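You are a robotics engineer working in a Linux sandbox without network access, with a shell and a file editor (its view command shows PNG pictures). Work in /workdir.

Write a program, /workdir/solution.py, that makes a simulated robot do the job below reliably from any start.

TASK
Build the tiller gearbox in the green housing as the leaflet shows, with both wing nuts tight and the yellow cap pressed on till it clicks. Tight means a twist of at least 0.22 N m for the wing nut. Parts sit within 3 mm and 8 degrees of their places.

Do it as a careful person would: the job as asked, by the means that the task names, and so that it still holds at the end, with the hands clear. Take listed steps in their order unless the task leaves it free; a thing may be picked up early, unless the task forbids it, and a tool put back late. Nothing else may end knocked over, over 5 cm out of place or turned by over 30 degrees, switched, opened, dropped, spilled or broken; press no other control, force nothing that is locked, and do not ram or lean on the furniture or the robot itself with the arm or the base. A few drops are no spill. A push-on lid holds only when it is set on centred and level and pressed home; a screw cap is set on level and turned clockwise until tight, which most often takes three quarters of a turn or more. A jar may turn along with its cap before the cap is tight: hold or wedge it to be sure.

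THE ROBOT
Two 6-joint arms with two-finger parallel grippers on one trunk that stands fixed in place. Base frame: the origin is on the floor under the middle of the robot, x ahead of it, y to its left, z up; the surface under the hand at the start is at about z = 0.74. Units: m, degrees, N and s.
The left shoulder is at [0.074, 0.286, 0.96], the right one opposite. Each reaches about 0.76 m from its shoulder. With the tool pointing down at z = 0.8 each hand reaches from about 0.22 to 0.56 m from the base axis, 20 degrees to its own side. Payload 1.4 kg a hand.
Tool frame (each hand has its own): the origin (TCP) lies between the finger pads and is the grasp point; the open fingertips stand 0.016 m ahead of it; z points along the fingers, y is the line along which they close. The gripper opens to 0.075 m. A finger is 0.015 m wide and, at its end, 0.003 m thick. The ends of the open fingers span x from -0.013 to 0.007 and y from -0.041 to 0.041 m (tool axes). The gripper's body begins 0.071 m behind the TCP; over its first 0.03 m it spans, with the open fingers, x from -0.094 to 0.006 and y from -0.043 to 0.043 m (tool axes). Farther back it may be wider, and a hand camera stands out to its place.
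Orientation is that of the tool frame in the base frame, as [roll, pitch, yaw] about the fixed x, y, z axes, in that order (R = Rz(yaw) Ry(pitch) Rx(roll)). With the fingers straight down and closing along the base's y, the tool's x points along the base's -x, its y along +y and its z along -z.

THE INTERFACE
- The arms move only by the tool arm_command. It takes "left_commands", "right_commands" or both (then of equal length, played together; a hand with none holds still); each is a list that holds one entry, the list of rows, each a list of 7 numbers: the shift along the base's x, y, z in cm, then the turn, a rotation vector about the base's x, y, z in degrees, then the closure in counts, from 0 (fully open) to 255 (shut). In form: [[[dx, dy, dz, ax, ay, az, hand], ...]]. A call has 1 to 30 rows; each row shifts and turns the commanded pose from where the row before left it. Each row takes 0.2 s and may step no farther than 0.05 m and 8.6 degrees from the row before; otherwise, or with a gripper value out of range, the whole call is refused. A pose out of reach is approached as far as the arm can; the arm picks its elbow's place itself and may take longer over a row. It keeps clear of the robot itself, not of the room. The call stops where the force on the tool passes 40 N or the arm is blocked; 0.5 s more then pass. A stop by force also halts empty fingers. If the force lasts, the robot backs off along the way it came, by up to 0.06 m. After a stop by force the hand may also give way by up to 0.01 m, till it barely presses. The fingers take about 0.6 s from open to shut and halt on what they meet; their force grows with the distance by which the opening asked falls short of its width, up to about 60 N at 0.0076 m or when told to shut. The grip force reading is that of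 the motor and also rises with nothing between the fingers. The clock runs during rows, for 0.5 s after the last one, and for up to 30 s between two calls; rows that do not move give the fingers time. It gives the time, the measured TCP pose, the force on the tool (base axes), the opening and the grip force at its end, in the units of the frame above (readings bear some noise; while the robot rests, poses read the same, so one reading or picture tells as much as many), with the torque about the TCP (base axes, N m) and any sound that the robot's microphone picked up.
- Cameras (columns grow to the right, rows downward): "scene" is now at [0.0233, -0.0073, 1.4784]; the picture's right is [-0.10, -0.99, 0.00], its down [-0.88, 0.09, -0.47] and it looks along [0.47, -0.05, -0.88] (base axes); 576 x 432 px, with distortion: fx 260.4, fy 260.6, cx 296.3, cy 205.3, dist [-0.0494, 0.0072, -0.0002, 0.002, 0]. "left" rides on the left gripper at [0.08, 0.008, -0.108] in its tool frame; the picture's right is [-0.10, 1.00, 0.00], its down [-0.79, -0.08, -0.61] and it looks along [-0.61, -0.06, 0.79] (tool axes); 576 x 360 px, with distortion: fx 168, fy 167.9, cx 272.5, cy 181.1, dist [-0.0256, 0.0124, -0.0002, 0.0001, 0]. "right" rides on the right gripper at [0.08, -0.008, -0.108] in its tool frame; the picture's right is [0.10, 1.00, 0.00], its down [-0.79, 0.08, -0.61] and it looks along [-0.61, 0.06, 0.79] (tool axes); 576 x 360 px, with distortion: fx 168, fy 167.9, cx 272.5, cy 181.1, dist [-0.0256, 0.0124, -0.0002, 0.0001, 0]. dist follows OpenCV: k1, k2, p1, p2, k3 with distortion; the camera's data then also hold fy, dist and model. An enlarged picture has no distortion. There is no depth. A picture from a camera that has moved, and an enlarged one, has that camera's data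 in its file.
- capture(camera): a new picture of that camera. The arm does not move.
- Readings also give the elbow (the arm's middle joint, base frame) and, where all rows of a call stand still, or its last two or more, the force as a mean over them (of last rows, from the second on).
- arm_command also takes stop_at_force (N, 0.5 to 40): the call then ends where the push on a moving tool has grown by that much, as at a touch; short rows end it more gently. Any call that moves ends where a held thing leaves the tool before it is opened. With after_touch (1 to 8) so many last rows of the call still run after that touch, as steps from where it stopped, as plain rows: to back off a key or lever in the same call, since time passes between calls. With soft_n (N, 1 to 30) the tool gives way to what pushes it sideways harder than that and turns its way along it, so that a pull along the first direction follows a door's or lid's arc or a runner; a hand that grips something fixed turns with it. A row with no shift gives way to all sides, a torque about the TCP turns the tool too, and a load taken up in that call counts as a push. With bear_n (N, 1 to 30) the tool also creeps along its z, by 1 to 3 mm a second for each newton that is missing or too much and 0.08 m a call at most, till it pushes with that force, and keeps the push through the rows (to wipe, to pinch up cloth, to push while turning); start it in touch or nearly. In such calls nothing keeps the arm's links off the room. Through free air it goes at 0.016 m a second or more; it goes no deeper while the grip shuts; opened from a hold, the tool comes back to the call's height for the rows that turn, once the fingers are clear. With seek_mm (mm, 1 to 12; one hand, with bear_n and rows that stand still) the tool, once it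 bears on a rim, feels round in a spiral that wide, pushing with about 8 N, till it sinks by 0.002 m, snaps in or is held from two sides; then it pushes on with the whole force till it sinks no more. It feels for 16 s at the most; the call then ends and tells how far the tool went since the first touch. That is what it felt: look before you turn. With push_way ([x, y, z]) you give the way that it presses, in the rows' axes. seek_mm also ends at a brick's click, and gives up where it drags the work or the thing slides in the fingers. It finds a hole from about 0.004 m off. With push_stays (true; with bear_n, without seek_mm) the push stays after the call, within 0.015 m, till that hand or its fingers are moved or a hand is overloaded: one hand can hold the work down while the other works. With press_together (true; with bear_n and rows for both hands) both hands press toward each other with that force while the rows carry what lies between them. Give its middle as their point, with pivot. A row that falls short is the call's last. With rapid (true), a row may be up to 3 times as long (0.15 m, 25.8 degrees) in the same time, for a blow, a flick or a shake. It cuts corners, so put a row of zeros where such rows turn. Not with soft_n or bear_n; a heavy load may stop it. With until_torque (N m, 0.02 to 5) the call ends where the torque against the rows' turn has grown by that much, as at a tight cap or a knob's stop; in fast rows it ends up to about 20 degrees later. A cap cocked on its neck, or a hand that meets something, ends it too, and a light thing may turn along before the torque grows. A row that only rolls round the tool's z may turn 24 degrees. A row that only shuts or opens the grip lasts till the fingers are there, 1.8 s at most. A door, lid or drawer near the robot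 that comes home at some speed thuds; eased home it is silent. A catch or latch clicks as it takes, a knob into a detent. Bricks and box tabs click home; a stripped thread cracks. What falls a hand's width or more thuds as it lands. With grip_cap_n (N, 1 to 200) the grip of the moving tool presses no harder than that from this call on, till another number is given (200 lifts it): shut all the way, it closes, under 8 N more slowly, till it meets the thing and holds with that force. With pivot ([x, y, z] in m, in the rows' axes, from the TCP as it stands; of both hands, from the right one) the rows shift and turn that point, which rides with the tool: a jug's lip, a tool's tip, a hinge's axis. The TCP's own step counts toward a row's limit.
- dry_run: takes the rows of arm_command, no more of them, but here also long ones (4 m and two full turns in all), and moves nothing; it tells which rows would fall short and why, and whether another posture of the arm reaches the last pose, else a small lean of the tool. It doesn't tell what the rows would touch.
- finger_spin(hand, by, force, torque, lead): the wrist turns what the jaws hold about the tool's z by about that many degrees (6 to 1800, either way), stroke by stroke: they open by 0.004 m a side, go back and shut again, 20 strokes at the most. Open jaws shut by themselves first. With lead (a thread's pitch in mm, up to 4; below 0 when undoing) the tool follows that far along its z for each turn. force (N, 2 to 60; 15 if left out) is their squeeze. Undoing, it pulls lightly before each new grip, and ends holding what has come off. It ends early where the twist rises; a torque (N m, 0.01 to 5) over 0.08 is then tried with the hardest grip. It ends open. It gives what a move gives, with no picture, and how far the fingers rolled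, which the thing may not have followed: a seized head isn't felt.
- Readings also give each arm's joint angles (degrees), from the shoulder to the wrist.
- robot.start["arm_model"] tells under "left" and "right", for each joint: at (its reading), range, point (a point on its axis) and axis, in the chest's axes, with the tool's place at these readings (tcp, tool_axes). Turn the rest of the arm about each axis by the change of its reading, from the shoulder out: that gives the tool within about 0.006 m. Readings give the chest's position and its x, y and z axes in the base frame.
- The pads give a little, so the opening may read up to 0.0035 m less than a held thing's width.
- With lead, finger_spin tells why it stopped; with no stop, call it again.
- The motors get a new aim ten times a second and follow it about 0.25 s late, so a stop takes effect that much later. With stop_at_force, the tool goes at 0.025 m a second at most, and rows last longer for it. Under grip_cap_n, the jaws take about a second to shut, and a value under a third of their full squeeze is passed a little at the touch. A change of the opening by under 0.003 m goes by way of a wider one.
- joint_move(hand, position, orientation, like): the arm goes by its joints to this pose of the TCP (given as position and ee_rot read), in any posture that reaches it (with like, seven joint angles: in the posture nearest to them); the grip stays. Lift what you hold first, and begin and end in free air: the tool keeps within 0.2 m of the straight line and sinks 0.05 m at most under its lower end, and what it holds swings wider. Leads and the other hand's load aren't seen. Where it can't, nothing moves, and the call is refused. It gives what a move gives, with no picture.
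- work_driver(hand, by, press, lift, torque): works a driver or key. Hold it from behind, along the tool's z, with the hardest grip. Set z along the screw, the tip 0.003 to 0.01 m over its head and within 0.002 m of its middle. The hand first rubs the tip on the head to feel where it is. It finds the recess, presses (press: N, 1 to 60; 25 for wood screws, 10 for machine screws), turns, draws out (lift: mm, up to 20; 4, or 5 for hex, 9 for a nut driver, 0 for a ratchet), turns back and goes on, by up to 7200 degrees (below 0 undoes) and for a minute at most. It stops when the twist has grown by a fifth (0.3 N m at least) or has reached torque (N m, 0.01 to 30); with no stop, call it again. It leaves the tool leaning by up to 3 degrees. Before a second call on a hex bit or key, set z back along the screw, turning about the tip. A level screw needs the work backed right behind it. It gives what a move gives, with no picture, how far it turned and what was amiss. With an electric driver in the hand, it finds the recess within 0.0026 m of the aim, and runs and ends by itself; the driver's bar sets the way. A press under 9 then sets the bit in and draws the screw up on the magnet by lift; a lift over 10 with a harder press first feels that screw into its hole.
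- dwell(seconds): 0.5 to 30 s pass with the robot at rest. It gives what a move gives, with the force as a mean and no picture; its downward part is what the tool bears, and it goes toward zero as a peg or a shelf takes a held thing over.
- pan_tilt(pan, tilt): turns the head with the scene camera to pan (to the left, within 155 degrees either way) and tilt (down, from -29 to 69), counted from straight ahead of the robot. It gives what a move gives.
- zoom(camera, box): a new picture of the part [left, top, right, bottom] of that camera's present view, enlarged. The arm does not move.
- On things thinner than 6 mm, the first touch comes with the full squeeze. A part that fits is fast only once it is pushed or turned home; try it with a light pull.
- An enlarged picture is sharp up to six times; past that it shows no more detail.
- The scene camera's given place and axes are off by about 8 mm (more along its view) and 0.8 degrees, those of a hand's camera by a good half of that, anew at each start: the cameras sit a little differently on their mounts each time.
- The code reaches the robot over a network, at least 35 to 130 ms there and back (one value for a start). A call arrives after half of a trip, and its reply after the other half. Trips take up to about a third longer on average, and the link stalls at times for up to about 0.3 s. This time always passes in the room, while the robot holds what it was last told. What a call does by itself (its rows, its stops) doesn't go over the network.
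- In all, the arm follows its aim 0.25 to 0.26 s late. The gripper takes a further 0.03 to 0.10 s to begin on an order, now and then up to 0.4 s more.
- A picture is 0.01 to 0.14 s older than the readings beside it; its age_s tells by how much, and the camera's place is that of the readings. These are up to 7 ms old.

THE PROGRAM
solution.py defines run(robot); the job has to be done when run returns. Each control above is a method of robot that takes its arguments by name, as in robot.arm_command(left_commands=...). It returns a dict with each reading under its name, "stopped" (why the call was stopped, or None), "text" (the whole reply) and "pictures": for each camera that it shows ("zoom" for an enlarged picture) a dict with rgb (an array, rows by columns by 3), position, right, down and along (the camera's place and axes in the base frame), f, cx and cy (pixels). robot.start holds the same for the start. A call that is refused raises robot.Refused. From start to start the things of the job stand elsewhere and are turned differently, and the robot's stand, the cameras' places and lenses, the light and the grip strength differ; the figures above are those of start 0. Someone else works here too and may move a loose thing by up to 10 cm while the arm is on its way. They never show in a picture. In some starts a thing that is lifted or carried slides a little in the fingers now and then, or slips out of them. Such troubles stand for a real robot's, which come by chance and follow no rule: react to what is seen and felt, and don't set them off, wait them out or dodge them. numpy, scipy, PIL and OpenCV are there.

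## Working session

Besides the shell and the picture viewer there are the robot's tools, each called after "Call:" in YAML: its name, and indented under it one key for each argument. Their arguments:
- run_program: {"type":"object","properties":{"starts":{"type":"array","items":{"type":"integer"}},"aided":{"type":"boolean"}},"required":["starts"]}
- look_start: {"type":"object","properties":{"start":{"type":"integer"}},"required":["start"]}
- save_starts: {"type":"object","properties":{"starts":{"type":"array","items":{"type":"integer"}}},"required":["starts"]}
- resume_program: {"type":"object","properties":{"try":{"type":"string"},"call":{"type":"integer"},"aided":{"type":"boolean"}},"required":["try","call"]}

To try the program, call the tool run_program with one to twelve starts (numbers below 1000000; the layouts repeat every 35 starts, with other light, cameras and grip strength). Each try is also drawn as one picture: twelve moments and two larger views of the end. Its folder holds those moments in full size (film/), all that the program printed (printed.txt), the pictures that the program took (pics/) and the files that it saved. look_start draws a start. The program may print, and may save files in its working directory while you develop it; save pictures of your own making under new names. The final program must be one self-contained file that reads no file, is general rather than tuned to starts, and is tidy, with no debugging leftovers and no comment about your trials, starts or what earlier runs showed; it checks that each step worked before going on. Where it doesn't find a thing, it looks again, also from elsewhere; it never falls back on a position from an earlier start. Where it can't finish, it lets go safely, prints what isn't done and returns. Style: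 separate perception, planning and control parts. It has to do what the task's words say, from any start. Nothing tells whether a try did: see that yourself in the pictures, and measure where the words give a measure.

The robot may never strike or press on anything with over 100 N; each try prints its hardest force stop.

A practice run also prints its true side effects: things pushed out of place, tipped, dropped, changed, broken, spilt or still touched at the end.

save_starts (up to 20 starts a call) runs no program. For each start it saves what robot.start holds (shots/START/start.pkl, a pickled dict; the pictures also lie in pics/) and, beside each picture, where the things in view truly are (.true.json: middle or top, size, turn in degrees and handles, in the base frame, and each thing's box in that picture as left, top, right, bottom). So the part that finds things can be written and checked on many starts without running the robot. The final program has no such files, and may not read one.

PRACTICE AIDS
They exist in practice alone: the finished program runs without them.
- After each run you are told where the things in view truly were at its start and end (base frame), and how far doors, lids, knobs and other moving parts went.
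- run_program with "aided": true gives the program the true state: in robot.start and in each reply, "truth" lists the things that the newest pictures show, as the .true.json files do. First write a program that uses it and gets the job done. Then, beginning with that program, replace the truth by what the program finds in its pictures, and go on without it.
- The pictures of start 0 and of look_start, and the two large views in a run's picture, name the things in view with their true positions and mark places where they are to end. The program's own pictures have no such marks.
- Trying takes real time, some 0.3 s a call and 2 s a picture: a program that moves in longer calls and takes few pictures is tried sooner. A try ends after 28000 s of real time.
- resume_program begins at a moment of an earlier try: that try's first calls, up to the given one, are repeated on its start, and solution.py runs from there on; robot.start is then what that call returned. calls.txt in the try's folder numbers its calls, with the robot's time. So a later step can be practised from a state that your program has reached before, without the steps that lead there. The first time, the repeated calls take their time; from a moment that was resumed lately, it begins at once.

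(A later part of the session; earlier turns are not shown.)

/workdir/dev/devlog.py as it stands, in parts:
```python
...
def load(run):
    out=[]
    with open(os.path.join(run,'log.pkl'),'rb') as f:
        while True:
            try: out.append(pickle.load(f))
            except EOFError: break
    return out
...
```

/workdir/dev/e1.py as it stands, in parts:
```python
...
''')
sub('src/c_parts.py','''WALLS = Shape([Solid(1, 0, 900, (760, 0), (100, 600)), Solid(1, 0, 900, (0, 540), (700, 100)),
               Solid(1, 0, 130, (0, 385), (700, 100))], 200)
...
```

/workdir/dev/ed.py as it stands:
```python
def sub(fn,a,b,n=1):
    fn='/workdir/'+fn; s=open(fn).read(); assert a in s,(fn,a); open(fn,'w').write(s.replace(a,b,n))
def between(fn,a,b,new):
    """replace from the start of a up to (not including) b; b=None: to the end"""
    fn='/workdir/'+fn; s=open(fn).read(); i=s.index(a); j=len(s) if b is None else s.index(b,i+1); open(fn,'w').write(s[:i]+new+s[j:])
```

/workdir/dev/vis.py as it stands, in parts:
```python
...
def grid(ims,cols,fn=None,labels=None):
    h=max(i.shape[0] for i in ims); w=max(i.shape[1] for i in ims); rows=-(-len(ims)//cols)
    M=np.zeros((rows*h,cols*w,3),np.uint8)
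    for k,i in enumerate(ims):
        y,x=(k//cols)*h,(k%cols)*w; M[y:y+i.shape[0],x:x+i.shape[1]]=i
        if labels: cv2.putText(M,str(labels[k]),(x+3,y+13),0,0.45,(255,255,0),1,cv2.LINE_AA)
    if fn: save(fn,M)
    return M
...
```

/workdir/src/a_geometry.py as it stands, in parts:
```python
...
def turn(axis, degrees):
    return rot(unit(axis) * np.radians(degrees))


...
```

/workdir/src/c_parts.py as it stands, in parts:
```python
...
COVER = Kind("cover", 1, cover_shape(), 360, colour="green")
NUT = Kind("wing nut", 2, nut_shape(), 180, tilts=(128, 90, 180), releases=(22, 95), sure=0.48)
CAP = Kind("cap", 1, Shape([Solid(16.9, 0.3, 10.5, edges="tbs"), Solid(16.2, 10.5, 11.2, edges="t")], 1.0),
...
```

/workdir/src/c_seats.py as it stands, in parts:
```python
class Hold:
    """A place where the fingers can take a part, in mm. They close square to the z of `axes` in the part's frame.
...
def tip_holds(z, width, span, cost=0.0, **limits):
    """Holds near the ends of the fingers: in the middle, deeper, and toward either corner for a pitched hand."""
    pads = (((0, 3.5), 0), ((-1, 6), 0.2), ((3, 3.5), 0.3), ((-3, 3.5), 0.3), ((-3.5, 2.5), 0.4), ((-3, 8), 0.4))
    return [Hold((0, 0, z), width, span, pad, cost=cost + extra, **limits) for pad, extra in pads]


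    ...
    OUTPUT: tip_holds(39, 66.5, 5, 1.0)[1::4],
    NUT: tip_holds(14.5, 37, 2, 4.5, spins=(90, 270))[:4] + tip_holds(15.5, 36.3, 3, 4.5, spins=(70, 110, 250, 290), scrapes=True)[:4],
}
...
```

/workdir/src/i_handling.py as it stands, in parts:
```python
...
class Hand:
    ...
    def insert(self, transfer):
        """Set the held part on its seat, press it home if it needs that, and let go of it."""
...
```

Call:
run_program:
  starts: [38]

```text
start 38: the program ran to its end; ended at 736 s after 215 calls; force stops 0; side effects: gb nut0 is still touched; picture: runs/037_start38/film.png
truly, at the start (base frame, m): flanged bush middle [0.577, -0.163, 0.751], turned 148.0 degrees; flanged bush middle [0.42, -0.213, 0.76], turned -21.0 degrees; flanged bush middle [0.238, 0.105, 0.751], turned -171.0 degrees; input pinion middle [0.273, -0.276, 0.789], turned 74.0 degrees; double gear middle [0.562, 0.056, 0.772], turned -11.0 degrees; output gear middle [0.325, -0.099, 0.784], turned 46.0 degrees; dowel pin middle [0.227, 0.029, 0.752], turned 83.0 degrees; dowel pin middle [0.208, -0.032, 0.752], turned 30.0 degrees; red housing gasket middle [0.3, 0.33, 0.758], turned -90.0 degrees; gear cover middle [0.493, 0.335, 0.761], turned -106.0 degrees; wing nut middle [0.285, 0.033, 0.749], turned -97.0 degrees; wing nut middle [0.287, 0.127, 0.749], turned 48.0 degrees; yellow blanking cap middle [0.646, -0.269, 0.745], turned -89.0 degrees
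truly, at the end (base frame, m): flanged bush middle [0.577, -0.163, 0.751], turned 148.0 degrees; flanged bush middle [0.42, -0.213, 0.76], turned -21.0 degrees; flanged bush middle [0.238, 0.105, 0.751], turned -171.0 degrees; input pinion middle [0.273, -0.276, 0.789], turned 74.0 degrees; double gear middle [0.562, 0.056, 0.772], turned -11.0 degrees; output gear middle [0.325, -0.099, 0.784], turned 46.0 degrees; dowel pin middle [0.28, -0.001, 0.752], turned 50.0 degrees; dowel pin middle [0.208, -0.032, 0.752], turned 30.0 degrees; red housing gasket middle [0.3, 0.33, 0.758], turned -90.0 degrees; gear cover middle [0.493, 0.335, 0.761], turned -106.0 degrees; wing nut middle [0.121, 0.038, 0.148], turned 91.0 degrees; wing nut middle [0.287, 0.127, 0.749], turned 48.0 degrees; yellow blanking cap middle [0.646, -0.269, 0.745], turned -89.0 degrees; gearbox leaflet middle [0.733, 0.053, 0.873], turned -86.0 degrees
At the left wing nut: test drop.
At the left wing nut: test drop.
At the left wing nut: the fingers missed the wing nut.
At the left wing nut: the fingers missed the wing nut.
           ~~~~~~~~^^^^^^^^^
  File "/workdir/src/j_job.py", line 85, in fill
    self.take_stock(thorough=troubles > 1)
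    ~~~~~~~~~~~~~~~^^^^^^^^^^^^^^^^^^^^^^^
  File "/workdir/src/j_job.py", line 43, in take_stock
    LOG("scanned", point, [kind.name for kind in SMALL_KINDS if bench.missing(kind)])
    ~~~^^^^^^^^^^^^^^^^^^^^^^^^^^^^^^^^^^^^^^^^^^^^^^^^^^^^^^^^^^^^^^^^^^^^^^^^^^^^^^
  File "solution.py", line 15, in LOG
    if time.time()-t0>OPT.get('minutes',35)*60: raise Abort('too long')
                                                ^^^^^^^^^^^^^^^^^^^^^^^
<run_path>.Abort: too long
```

```bash
cd /workdir; grep -v "swing to\| nut 0\.[0-9]* \[\| fix \|stock\|settle\|farther\|File\|\^\|~" runs/037_start38/out.txt | cut -c1-150 | head -50
```

```text
  13   18s housing [0.421 0.025 0.74 ] -90.5 leaflet 0.78 [-0.026  0.306  0.13 ] 3
  30   63s PLAN left wing nut left cost 1.1 wing nut [0.286 0.029 0.75 ] lean 1 
  38   88s find wing nut 0.59 275 [-1.2 -1.7  2.4 -0.5 -0.5  1.1]
  41   93s gripped 14.4 of 16.0
  43   96s held wing nut 0.49 221 [-1.  -0.1  2.2 -0.  -0.7  4.8]
  45  101s DROP tilted 3 [0.284 0.012 0.822]
  47  103s TROUBLE left wing nut test drop
  66  147s PLAN left wing nut left cost 1.1 wing nut [0.285 0.013 0.749] lean 0 
  68  157s find wing nut 0.61 273 [-1.9  0.5  2.9  0.3  0.5  0.5]
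  70  159s find wing nut 0.61 273 [-0.9  0.   2.   0.5 -0.2  0.2]
  73  162s gripped 14.8 of 16.0
  75  165s held wing nut 0.43 227 [ 0.2  0.4 -0.  -0.7  1.8  4.9]
  77  170s DROP tilted 0 [0.275 0.002 0.824]
  79  171s TROUBLE left wing nut test drop
  98  233s PLAN left wing nut right cost 0.7 dowel [0.229 0.028 0.752] lean 1 [ 0.28  -0.004  0.74 ]
 106  259s find dowel 0.75 132 [-2.8  2.5  2.8 -0.1  0.5 -0. ]
 108  262s gripped 8.6 of 10.0
 110  265s held dowel 0.52 76 [-0.8  0.1  0.4  0.8  3.8 -0. ]
 113  272s lower left 6.1 level 3.2 [-1.8 -1.7] [ 1.1  2.3 -0.1]
 114  273s lower left -1.4 level -3.8 [-0.  -0.5] [-0.8 -0.4  0.3]
 115  275s lower left -1.5 level -10.8 [ 0.6 -1.3] [2.3 1.4 3.2]
 116  276s PUT [ 0.28  -0.004  0.74 ]
 116  300s PLAN left wing nut left cost 97.9 wing nut [0.199 0.003 0.748] lean 20 [0.249 0.041 0.748]
 119  314s find wing nut 0.55 255 [-3.2 -1.   2.1 -1.1 -6.3 -0.9]
 121  316s find wing nut 0.60 270 [ 0.2 -1.9 -3.7 -4.5  7.1  0.3]
 126  323s lower left 2.4 level -4.3 [-1.5  1.7] [0.  0.6 4.1]
 127  325s gripped 14.5 of 36.3
 128  327s TROUBLE left wing nut the fingers missed the wing nut
 149  427s confirm wing nut [0.193 0.008 0.748] t91 0.41 0.69
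 149  427s confirm wing nut [0.193 0.007 0.748] t111 0.34 0.39
 149  428s scanned [0.193 0.008 0.748] []
 149  454s PLAN left wing nut right cost 98.4 wing nut [0.193 0.008 0.748] lean 24 [0.248 0.03  0.748]
 152  474s find wing nut 0.52 257 [-3.6 -1.   0.2 -1.6 -2.8 -0.1]
 157  482s lower left 1.2 level -5.4 [-0.6 -1.7] [ 1.9 -0.7  5.5]
 158  483s HEARD thud None
 158  483s gripped 0.3 of 36.3
 159  485s TROUBLE left wing nut the fingers missed the wing nut
 179  583s confirm wing nut [0.291 0.125 0.754] t131 0.35 0.27
 179  592s scanned [0.291 0.125 0.754] ['wing nut']
 182  624s scanned [0.491 0.094 0.75 ] ['wing nut']
 187  684s scanned [ 0.49  -0.046  0.75 ] ['wing nut']
 190  709s scanned [ 0.649 -0.168  0.75 ] ['wing nut']
 193  723s scanned [0.625 0.246 0.75 ] ['wing nut']
 195  745s scanned [0.245 0.278 0.75 ] ['wing nut']
 197  788s scanned [0.246 0.368 0.75 ] ['wing nut']
 201  831s scanned [0.2  0.05 0.74] ['wing nut']
 203  869s scanned [ 0.2  -0.15  0.74] ['wing nut']
 205  899s scanned [ 0.2  -0.35  0.74] ['wing nut']
 207  910s scanned [ 0.2  -0.55  0.74] ['wing nut']
 211  945s scanned [0.37 0.25 0.74] ['wing nut']
```

```bash
cd /workdir; rm -f view/*; python3 - <<'EOF'
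import sys; sys.path.insert(0,'dev')
from vis import *
fs=['runs/037_start38/dbg/%04d.jpg'%n for n in (119,121,149,152)]
grid([cv2.imread(f)[:,:,::-1] for f in fs],2,'view/a.png')
L=load('runs/037_start38')
for e in L:
    if e[0] in (125,126,127,156,157,158):
        r=e[3]; side='left' if 'left_commands' in e[2] else 'right'
        print(e[0],len(e[2][side+'_commands'][0]),r['t'],r[side+'_position'],r[side+'_ee_rot'],r[side+'_gripper_width'],r[side+'_ft_force'])
EOF
grep -n "FINGER\|FRONT_X\|TIP_Z" src/c_robot.py | head -5; awk '$1>=119 && $1<=158' runs/037_start38/out.txt | grep settle
```

```text
125 8 256.6 [0.1985, 0.0078, 0.7649] [-172.4, -21.9, 175.2] 0.0466 [1.4, -0.8, 3.0]
126 6 258.3 [0.1987, 0.0075, 0.7646] [-172.4, -21.8, 175.3] 0.0466 [0.0, 0.6, 4.1]
127 1 259.3 [0.1956, 0.0081, 0.7657] [-172.1, -23.1, 175.5] 0.0145 [-0.4, 0.6, 4.8]
156 8 362.5 [0.1874, 0.0157, 0.7649] [-179.3, -23.8, 164.2] 0.0435 [0.9, -0.3, 1.5]
157 6 364.3 [0.1874, 0.0164, 0.7645] [-179.1, -23.8, 164.1] 0.0432 [1.9, -0.7, 5.5]
158 1 365.5 [0.1887, 0.0211, 0.7641] [179.6, -23.9, 164.1] 0.0003 [-0.1, -0.5, 4.0]
4:TIP_Z, FRONT_X, FULL_OPENING = 16.0, 6.5, 75.2
5:FINGER = np.array([(TIP_Z, -5.0, 3.0), (-9, -28.5, 7.3), (-38, -58, 20.0), (-50, -94, 24.0), (-62, -94, 24.0)])
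6:FINGER_OUTLINE = np.array([[(6.3, 3.62, 11.5), (6.3, 6.98, -8)], [(6.3, 8.24, -13), (6.3, 13.17, -25)],
21:                        for side in (1, -1) for ends in zip(FINGER[:, 0], FINGER[1:, 0])]
27:        back, thickness = (np.interp(-z, -FINGER[:, 0], FINGER[:, k]) for k in (1, 2))
 122  318s settle [-1.8  1.  -2.8]
 123  319s settle [-1.5  1.2 -2.8]
 124  321s settle [-1.3  1.5 -2.8]
 125  322s settle [-1.3  1.4 -2.7]
 153  477s settle [-0.9 -0.8 -1.6]
 154  479s settle [-1.  -1.  -1.8]
 155  480s settle [-0.8 -0.9 -1.5]
 156  481s settle [-0.7 -1.  -1.6]
```

View /workdir/view/a.png

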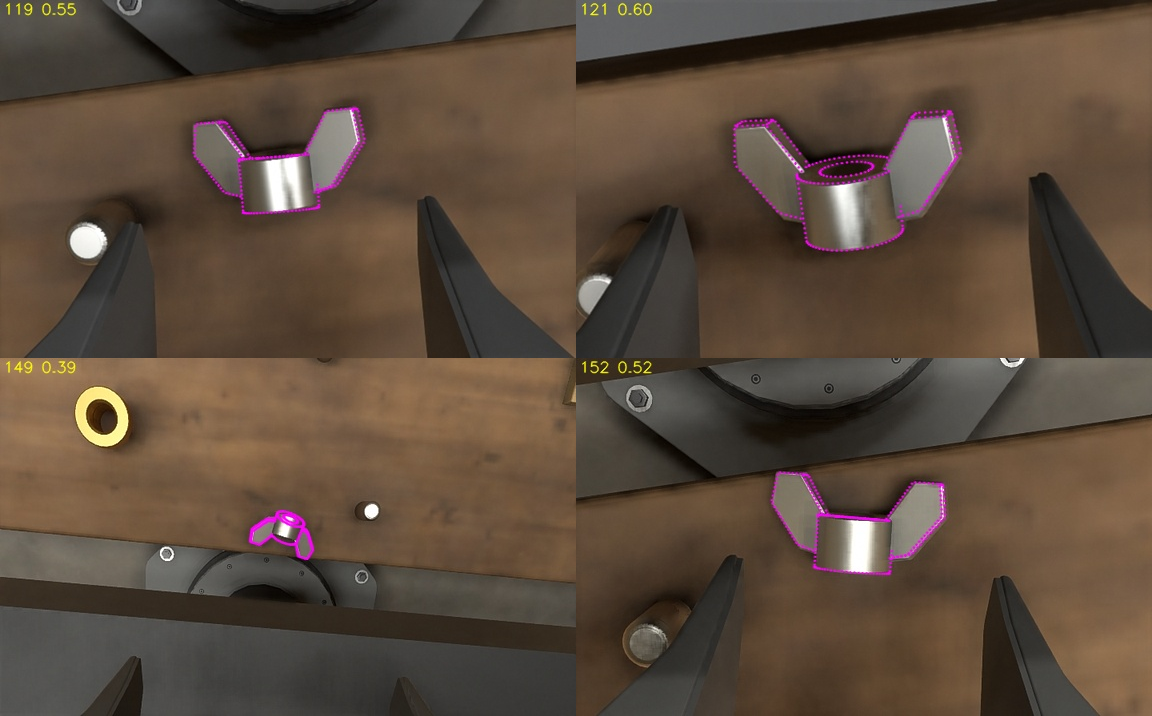

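```bash
cd /workdir; python3 - <<'EOF'
import sys; sys.path.insert(0,'dev')
from ed import *
between('src/c_seats.py','    NUT: tip_holds(14.5','}\n','''    NUT: [Hold((0, 6, 5.45), 10.9, 2, (0.7, 3.5), (0, 180), 0.0, (-25, 25), turn([1, 0, 0], -90), 2.5)],
''')
sub('src/c_parts.py','tilts=(128, 90, 180), releases=(22, 95)','tilts=(128, 90), releases=(32, 95)')
EOF
(python3 dev/t16.py 3 10 90 70 0.28 -0.02 0 90 200 > /tmp/a.txt &); python3 dev/t16.py 3 10 128 90 0.3 0.14 0 180 270; sleep 5; cat /tmp/a.txt
```

```text
3 left wing nut 128 (0.3, 0.14) 0 NONE
3 left wing nut 128 (0.3, 0.14) 180 NONE
3 left wing nut 128 (0.3, 0.14) 270 NONE
3 left wing nut 90 (0.28, -0.02) 0 NONE
3 left wing nut 90 (0.28, -0.02) 90 NONE
3 left wing nut 90 (0.28, -0.02) 200 NONE
```

```bash
cd /workdir; ls; wc -l src/*; cat dev/opt.json
```

```text
dev
keep
pics
runs
shots
solution.py
src
start0
tools
view
   141 src/a_geometry.py
   211 src/b_solids.py
   147 src/c_parts.py
    61 src/c_robot.py
    74 src/c_seats.py
   307 src/d_vision.py
   361 src/e_scene.py
    89 src/f_kinematics.py
   255 src/g_planner.py
   240 src/h_arm.py
   461 src/i_handling.py
   107 src/j_job.py
  2454 total
{"skip": [0, 1, 2, 3, 4, 5, 6, 7, 8, 9], "troubles": 6, "minutes": 16, "code": "NO_SCREW=1\nDROPS={'left wing nut':[-62,-62,-62]}\nexec(open('/workdir/dev/drop.py').read())\n_nm=Planner.next_move\nPIN=[None]\ndef nm(self,seat):\n    nuts=[p for p in self.bench.loose if p.kind is NUT]\n    low=[p for p in nuts if p.tilt>20] or [p for p in nuts if p is PIN[0]]\n    if low: DROPS.clear(); PIN[0]=low[0]\n    hide=[p for p in nuts if low and p not in low]\n    for p in hide: p.seat=True\n    self.whim=0\n    r=_nm(self,seat)\n    for p in hide: p.seat=None\n    return r\nPlanner.next_move=nm"}# NOTES (keep current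)
```

```bash
cd /workdir; cat src/c_seats.py; cat src/g_planner.py
```

```text
class Hold:
    """A place where the fingers can take a part, in mm. They close square to the z of `axes` in the part's frame.

    at: the point between the pads. span: how far the touched line runs from there along that z, to both sides.
    pad: how far toward the camera, and how far behind the fingertips, that point lies.
    spins: the headings that the hand may have about that z; any, if empty. spare: the least gap to each open finger.
    scrapes: the part lies so low that the fingertips have to close along the table.
    """

    def __init__(self, at, width, span, pad, spins=(), cost=0.0, pitches=(-180, 180), axes=np.eye(3), spare=3.5, scrapes=False):
        self.at, self.width, self.spins, self.cost = np.array(at) * MM, width * MM, tuple(spins), cost
        self.opening, self.scrapes = (width + 2 * spare) * MM, scrapes
        self.pad, self.pitches, self.axes = np.array([pad[0], 0, TIP_Z - pad[1]]) * MM, pitches, axes
        self.line = self.at + np.outer(np.linspace(-span, span, 7) * MM, axes[:, 2])

    def grips(self, spins, pitches):
        """The tool's pose in the part's frame for each spin and pitch."""
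        about = np.array([pose(self.at, self.axes @ turn(UP, spin)) for spin in spins])
        return about[:, None] @ np.array([pose(rotation=tool_rotation(0, pitch)) for pitch in pitches]) @ pose(-self.pad)


def tip_holds(z, width, span, cost=0.0, **limits):
    """Holds near the ends of the fingers: in the middle, deeper, and toward either corner for a pitched hand."""
    pads = (((0, 3.5), 0), ((-1, 6), 0.2), ((3, 3.5), 0.3), ((-3, 3.5), 0.3), ((-3.5, 2.5), 0.4), ((-3, 8), 0.4))
    return [Hold((0, 0, z), width, span, pad, cost=cost + extra, **limits) for pad, extra in pads]


ALONG_WINGS = np.array([0, 180, 15, 195, -15, 165])
ASKEW_TO_WINGS = np.array([30, 210, -30, 150, 48, 228, -48, 132])
HOLDS = {
    BUSH: tip_holds(18, 25.6, 3) + tip_holds(6, 17.7, 4.5, 1.0),
    PINION: [Hold((0, 0, 66), 11.9, 11, (-3, 10)), *tip_holds(56, 11.9, 11, 1.0)[1:4]],
    DOUBLE: [Hold((0, 0, 55), 11.9, 6.5, (-2, 7))] + tip_holds(55, 11.9, 6.5, 0.6)[2:4],
    OUTPUT: [Hold((0, 0, 73), 11.9, 11, (-3, 10))],
    DOWEL: tip_holds(18, 10, 4) + tip_holds(12, 23.8, 2.5, 1.0, spins=(0, 180), axes=turn([1, 0, 0], 90))[:1],
    GASKET: [Hold((x, y, 0.7), 8.9, 0.7, (-0.5, behind), (0, 180), cost, scrapes=behind < 1) for behind, cost, places in
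             ((3.5, 0, (-28, -21, 21, 28)), (3.5, 2, (-40, 40)), (0.4, 3, (-40, -21, 21, 40))) for x in places for y in (44.45, -44.45)],
    COVER: [Hold((SHAFT_X[1], 0, 35), 27.6, 7, (-2, 7))],
    NUT: [*tip_holds(6.5, 16, 4, spins=ALONG_WINGS)[:4],
          *(Hold((0, 0, 12.7), 37.2, 1, pad, ALONG_WINGS + 90, 1.5, (-25, 50)) for pad in ((-2.5, 8), (0, 5.5))),
          *tip_holds(6.5, 16, 4, 4.0, spins=ASKEW_TO_WINGS, spare=8.5)[:4]],
    CAP: tip_holds(6.5, 34, 4),
}
# Holds that serve only to stand a part up on the table.
RIGHTING_HOLDS = {
    DOUBLE: tip_holds(25, 62.5, 5, 1.0)[1::4],
    OUTPUT: tip_holds(39, 66.5, 5, 1.0)[1::4],
    NUT: [Hold((0, 6, 5.45), 10.9, 2, (0.7, 3.5), (0, 180), 0.0, (-25, 25), turn([1, 0, 0], -90), 2.5)],
}


class Seat:
    """Where a part belongs, in the housing's frame in mm.

    entry: the height of the part's origin at which it first meets the gearbox. drop: how far above its seat it
    may be let go. spins: the turns about its axis that it may have there; any, if None.
    """

    def __init__(self, name, kind, at, entry, drop, spins=None):
        self.name, self.kind, self.spins = name, kind, spins
        self.T, self.travel, self.drop = pose(np.array(at) * MM), (entry - at[2]) * MM, drop * MM


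# For a gear: the gear that drives it, and the teeth of the two wheels that meet.
MESHES = {DOUBLE: (PINION, 12, 30), OUTPUT: (DOUBLE, 14, 32)}
COVER_Z = RIM_Z + GASKET_THICKNESS - 0.3
SEATS = [Seat(name + " bush", BUSH, (x, 0, 15.3), BOSS_Z, 4) for name, x in zip(("input", "middle", "output"), SHAFT_X)]
SEATS += [Seat(kind.name, kind, (x, 0, 17.3), 37, 2.5) for kind, x in zip((PINION, DOUBLE, OUTPUT), SHAFT_X)]
SEATS += [Seat(name + " dowel", DOWEL, (0, y, 34.5), RIM_Z, 3.5) for name, y in (("far", DOWEL_Y), ("near", -DOWEL_Y))]
SEATS += [Seat("gasket", GASKET, (0, 0, RIM_Z), STUD_Z, 6, (0, 180)), Seat("cover", COVER, (0, 0, COVER_Z), 88, 2.5, (0,))]
SEATS += [Seat(name + " wing nut", NUT, (x, 0, COVER_Z + 23), STUD_Z, 0) for name, x in (("left", -STUD_X), ("right", STUD_X))]
SEATS += [Seat("cap", CAP, (SHAFT_X[1], 0, COVER_Z + 34), COVER_Z + 43, 4.5)]


# ======================================================================================
# Planning: grips and ways
# ======================================================================================

SPINS, PITCHES = np.arange(0, 360, 15.0), np.arange(-180, 180, 5.0)
BACK_OFF, LIFT, NUT_OPENING = 0.035, 0.03, 0.05
LONG_STROKE, SHORT_STROKE = 195, 120


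@functools.lru_cache(None)
def probes(opening_mm):
    return Gripper(opening_mm * MM).probes()


def hand_room(tools, opening, things, enough=0.012):
    """How far the hand stays from things at each pose."""
    points, room = probes(round(opening / MM))
    gripper, robot = points[:, 0] < 0.01, Thing(ROBOT_MARGIN, pose(TABLE_Z * UP))
    return np.minimum(clearance(spread(tools, points), things, room, enough),
                      clearance(spread(tools, points[gripper][::2]), [robot], room[gripper][::2], enough))


@functools.lru_cache(None)
def own_costs(kind, hold):
    """For each pitch, the cost of a hold: high at the pads' edge, infinite where the fingers strike the part."""
    grips = hold.grips((hold.spins or (90,))[:1], PITCHES)[0]
    room = kind.shape.distance(spread(grips, probes(round(hold.opening / MM - 4))[0])).min(-1)
    x, _, z = np.moveaxis(spread(np.linalg.inv(grips), hold.line) / MM, -1, 0)
    inside = np.min([FRONT_X - x, TIP_Z - z, (x - np.interp(-z, -FINGER[:, 0], FINGER[:, 1])) / 1.37], axis=0).max(-1)
    costs = hold.cost + (np.maximum(5.5 - inside, 0) / 1.2) ** 2 * (kind is not GASKET)
    return np.where((room > 0.6 * MM) & (PITCHES >= hold.pitches[0]) & (PITCHES <= hold.pitches[1]), costs, np.inf)


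def on_table(kind, R, spot):
    """The pose of a part that touches the table with its middle over a spot."""
    height = -((kind.skin - kind.shape.middle) @ R[2]).min()
    return pose(np.r_[spot[:2], TABLE_Z + height] - R @ kind.shape.middle, R)


def come_to_rest(kind, T):
    """How a part will lie after it is let go on the table."""
    tilt = min((0, *kind.tilts), key=lambda tilt: abs(tilt - angle_between(T[:3, 2], UP)))
    axis = turn(UP, heading(T[:3, 2])) @ turn([0, 1, 0], tilt) @ UP
    return on_table(kind, swing(T[:3, 2], axis) @ T[:3, :3], apply(T, kind.shape.middle))


class Transfer:
    """One way to move a part: the arm, the hold, the grip in the part's frame and the part's pose at the end.

    stroke: by how many degrees the hand can turn the part clockwise from there. seat: None if it goes to the table.
    """

    def __init__(self, part, arm, hold, grip, goal, cost, stroke):
        self.part, self.arm, self.hold, self.grip, self.goal = part, arm, hold, grip, goal
        self.cost, self.stroke, self.seat = cost, stroke, None


class Planner:
    """Chooses grips and ways that the arms can reach and that keep clear of all on the bench."""

    def __init__(self, bench, arms):
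        self.bench, self.arms = bench, arms
        self.whim, self.dice, self.rated = 0.0, np.random.default_rng(0), {}

    def others(self, part):
        return [thing for thing in self.bench.things + self.bench.walls if thing is not part]

    def rate(self, part, tools, opening, rise, drop=0.0, wanted=True):
        """The cost, for each arm, of holding a part with the tool at each pose and rising with it.

        A random share of `whim` is added, so that a step that has failed is tried in another way.
        """
        lean = np.degrees(np.arccos(np.clip(-tools[..., 2, 2], -1, 1)))
        chosen = (lean < 66) & wanted
        tools, costs = tools[chosen], np.full((len(self.arms), *lean.shape), np.inf)
        poses = np.array([tools, backed(tools, BACK_OFF), raised(tools, rise)])
        slack = np.array([arm.kinematics.slack(arm.solve(poses)).min(0) for arm in self.arms])
        rated = np.where(slack > 2.5, (np.maximum(20 - slack, 0) / 11) ** 2 + 2 * np.maximum(5 - slack, 0), np.inf)
        reached = np.isfinite(rated).any(0)
        room = hand_room(raised(poses[:, reached], drop), opening, self.others(part), 0.008).min(0) / MM
        rated[:, reached] += np.where(room > -1.5, 3 / (room.clip(0) + 1) + 5 * np.maximum(0.6 - room, 0), np.inf)
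        costs[:, chosen] = rated + (lean[chosen] / 28) ** 2 + self.whim * self.dice.random(rated.shape) ** 0.3
        return costs

    def rate_spins(self, part, hold, goal, opening, rise, drop):
        """The costs of holding a part at its goal for all spins and pitches, remembered while one move is planned."""
        key = (part, *hold.at, *hold.pad, goal.tobytes(), opening)
        if key not in self.rated:
            self.rated[key] = self.rate(part, goal @ hold.grips(SPINS, PITCHES), opening, rise, drop)
        return self.rated[key]

    def transfers(self, part, T, goals, rise=LIFT, drop=0.0, any_spin=False, stroke=0, righting=()):
        """For each goal that can be reached, the cheapest way to take a part there from the pose T.

        With any_spin the part may end turned about its axis. With a stroke, the open hand must be able to turn that far.
        """
        best = {}
        for hold in (*HOLDS[part.kind], *righting):
            if hold.cost and any(plan.cost < 3 + hold.cost for plan in best.values()):
                break
            # The first spin keeps the fingers level on a leaning part.
            spins = hold.spins or SPINS + (heading(T[2, :2]) if abs(T[2, 2]) < 0.99 else 0)
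            grips, opening, own = hold.grips(spins, PITCHES), hold.opening, own_costs(part.kind, hold)
            picks = self.rate(part, T @ grips, opening, LIFT, wanted=np.isfinite(own)) + own
            free = any_spin and hold.axes[2, 2] == 1
            for k, goal in enumerate(goals if np.isfinite(picks).any() else ()):
                if free:
                    places = self.rate_spins(part, hold, goal, NUT_OPENING if stroke else opening, rise, drop)
                    places = np.max([np.roll(places, n, axis=1) for n in range(stroke // 15 + 1)], axis=0)
                    totals = picks[:, :, None] + places[:, None]
                else:
                    totals = (picks + self.rate(part, goal @ grips, opening, rise, drop, np.isfinite(picks).any(0)))[:, :, None]
                arm, first, last, pitch = np.unravel_index(totals.argmin(), totals.shape)
                if totals.min() < (best[k].cost if k in best else np.inf):
                    end = goal @ spun(SPINS[last] - spins[first]) if free else goal
                    best[k] = Transfer(part, self.arms[arm], hold, grips[first, pitch], end, totals.min(), stroke)
        return sorted(best.values(), key=lambda plan: plan.cost)

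    def to_seat(self, part, T, seat):
        """The best way to take a part from the pose T straight to its seat, or None."""
        goals = [self.bench.housing.T @ seat.T @ spun(spin) for spin in seat.spins or (0,)]
        plans = [plan for stroke in ((LONG_STROKE, SHORT_STROKE) if seat.kind is NUT else (0,))
                 for plan in self.transfers(part, T, goals, seat.travel + 0.012, seat.drop, seat.spins is None, stroke)]
        for plan in plans:
            plan.seat, plan.cost = seat, plan.cost + 5 * (plan.stroke == SHORT_STROKE)
        return min(plans, key=lambda plan: plan.cost, default=None)

    def free_spots(self, part):
        """A few roomy places on the table that both arms, or one of them, reach with ease."""
        grid = apply(self.bench.housing.T, [(x, y, 0.005) for x in np.arange(-0.45, 0.46, 0.02) for y in np.arange(-0.18, 0.15, 0.02)])
        room = clearance(grid[:, None], self.others(part), enough=0.15, floor=0) - part.shape.extent.min()
        crowding = np.where((room > 0.014) & (grid[:, 0] > 0.2), 0.06 / room.clip(0.01), np.inf)
        strain = np.array([((np.linalg.norm((grid - arm.kinematics.base)[:, :2], axis=1) - 0.33) / 0.1) ** 2 for arm in self.arms])
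        spots = []
        for costs in (strain.max(0), *strain, strain.max(0)):
            costs = costs + crowding + sum(9.0 * (np.linalg.norm(grid - spot, axis=1) < 0.07) for spot in spots)
            spots += [grid[costs.argmin()]] if np.isfinite(costs.min()) else []
        return spots

    def to_table(self, part, R, any_spin):
        """Ways to put a part down on a free spot, with the attitude R turned to any heading."""
        kind, level = part.kind, abs(R[2, 2]) > 0.99
        headings = [0] if level and any_spin else np.arange(0, 360, 30)
        goals = [on_table(kind, turn(UP, angle) @ R, spot) for spot in self.free_spots(part) for angle in headings]
        goals = [T for T in goals if clearance(apply(T, kind.skin), self.others(part), floor=0) > 0.008]
        return self.transfers(part, part.T, goals, any_spin=any_spin, righting=RIGHTING_HOLDS.get(kind, ()) if part.tilt > 70 else ())

    def steps_aside(self, part):
        """Ways to put a part down so that it is easier to take: upright, else nearer to that, else as it lies."""
        kind = part.kind
        if part.tilt < 30:
            yield self.to_table(part, np.eye(3), kind.period < 90)
        for tilt in (0, *kind.releases):
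            if 8 < part.tilt - tilt < 110:
                yield self.to_table(part, turn([0, 1, 0], tilt) @ turn(UP, 90), kind is not NUT or not tilt)
        if part.tilt > 30:
            yield self.to_table(part, come_to_rest(kind, part.T)[:3, :3], False)

    def by_way_of_table(self, part, seat):
        """The best first step for a part that has to be put down on its way, with the cost of the whole way."""
        best = None
        for rank, steps in enumerate(self.steps_aside(part)):
            for step in steps[:30]:
                if best and step.cost + 4 > best.cost:
                    break
                then = self.to_seat(part, come_to_rest(part.kind, step.goal), seat)
                step.cost += 2 + then.cost if then else 50 + 20 * rank
                best = step if not best or step.cost < best.cost else best
                if then and then.cost < 4:
                    return best
        return best

    def next_move(self, seat):
        """What to move next so that a seat gets filled: its part, or else something in that part's way; or None."""
        parts, self.rated = [part for part in self.bench.loose if part.kind is seat.kind], {}
        parts = list(filter(self.bench.on_housing, parts)) or parts
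        plans = list(filter(None, (self.to_seat(part, part.T, seat) for part in parts)))
        if all(plan.cost > 7 for plan in plans) and seat.kind is not GASKET:
            plans += filter(None, (self.by_way_of_table(part, seat) for part in parts))
        for part in parts if not plans else ():
            for other in self.bench.loose:
                if other.kind not in (seat.kind, GASKET) and clearance(part.middle[None], [other], enough=0.06, floor=0) < 0.06:
                    plans += next(filter(None, self.steps_aside(other)), [])[:1]
        return min(plans, key=lambda plan: plan.cost, default=None)

    def resting_place(self, arm, part, held, source):
        """Where a part can be put down as it sits in the hand: where it came from, or on a free spot."""
        kind, angles = part.kind, np.arange(0, 360, 30)
        tilt = kind.tilts[0] if kind in MESHES else 0
        goals = [on_table(kind, turn(UP, a) @ turn([0, 1, 0], tilt) @ turn(UP, spin), spot)
                 for spot in self.free_spots(part) for a in angles for spin in (angles if tilt else [0])]
        goals = [T for T in goals if clearance(apply(T, kind.skin), self.others(part), floor=0) > 0.008]
        if kind in LARGE_KINDS or not goals:
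            return source
        costs = self.rate(part, np.array(goals) @ inv(held), arm.opening + 8 * MM, LIFT, 2 * MM)[self.arms.index(arm)]
        return goals[costs.argmin()] if np.isfinite(costs.min()) else source

    def viewpoints(self, point, distance):
        """Tool poses from which a hand's camera looks down on a point past the fingers, and their costs for each arm."""
        sight, mount = turn([0, 1, 0], -16) @ UP, self.arms[0].mount[:3, 3]
        rotations = [tool_rotation(yaw, pitch) for yaw in np.arange(0, 360, 30) for pitch in (-15, 0, 15, 30)]
        tools = np.array([pose(point - R @ (distance * sight + mount), R) for R in rotations])
        return tools, self.rate(None, tools, 0.075, 0) + [(angle_between(R @ sight, -UP) / 15) ** 2 for R in rotations]

    def lookout(self, point):
        """An arm, and a pose from which it overlooks the table round a point; None if there is none."""
        tools, costs = self.viewpoints(point, 0.29)
        arm, k = np.unravel_index(costs.argmin(), costs.shape)
        return (self.arms[arm], tools[k]) if np.isfinite(costs.min()) else None

    def vantage(self, arm, point):
        """A pose from which an arm sees a point close by, and from another side than now."""
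        tools, costs = self.viewpoints(point, 0.2)
        turned = np.array([angle_between(T[:3, 0], arm.T[:3, 0]) for T in tools])
        return tools[(costs[self.arms.index(arm)] + 20 * (turned < 45) + 2 * self.dice.random(len(tools))).argmin()]

    def opening(self, part, tool, hold):
        """The widest useful opening with which the fingers get round a hold."""
        narrow = hand_room(tool, hold.opening, self.others(part), 0.003)
        for opening in np.arange(hold.width + 18 * MM, hold.opening, -4 * MM):
            if hand_room(tool, opening, self.others(part), 0.003) > narrow - 0.3 * MM:
                return opening
        return hold.opening

    def lifted(self, arm, T, z):
        """Joint angles for the pose T brought up to a height, and drawn toward the shoulder or tilted if need be."""
        T = raised(T, max(z - T[2, 3], 0))
        inward = unit((arm.kinematics.base - T[:3, 3]) * [1, 1, 0])
        options = arm.solve(np.array([shifted(T, inward * d) for d in np.arange(0, 0.15, 0.01)]))
        best = np.argmax(np.minimum(arm.kinematics.slack(options), 5) - 0.6 * np.arange(len(options)))
        return arm.kinematics.limited(options[best], 2.5)

    def route(self, arm, goal, opening, part=None, held=None):
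        """Poses that lead the tool to a goal: up, across by the joints, and down. `held` is the part's pose in the hand."""
        start = arm.T
        things = self.others(part)
        best = None
        for z in min(start[2, 3], goal[2, 3]) + np.arange(0.01 * self.whim, 0.26, 0.02):
            ends = np.array([self.lifted(arm, T, z) for T in (start, goal)])
            if np.isnan(ends).any():
                continue
            rows = 1 + int(max(np.degrees(np.abs(ends[1] - ends[0])).max() / 6, gap(*arm.true_pose(ends))[0] / 0.03))
            across = arm.true_pose(np.linspace(*ends, 3 * rows + 1))
            room = hand_room(across, opening, things, 0.016).min()
            if held is not None:
                room = min(room, clearance(spread(across @ held, part.kind.skin), things, enough=0.016).min())
            if best is None or room > best[0] + MM:
                best = room, across
            if room > 0.015:
                break
        if best is None or best[0] < 0.002:
            raise Trouble("there is no clear way")
        return [*best[1][::3], goal]
```

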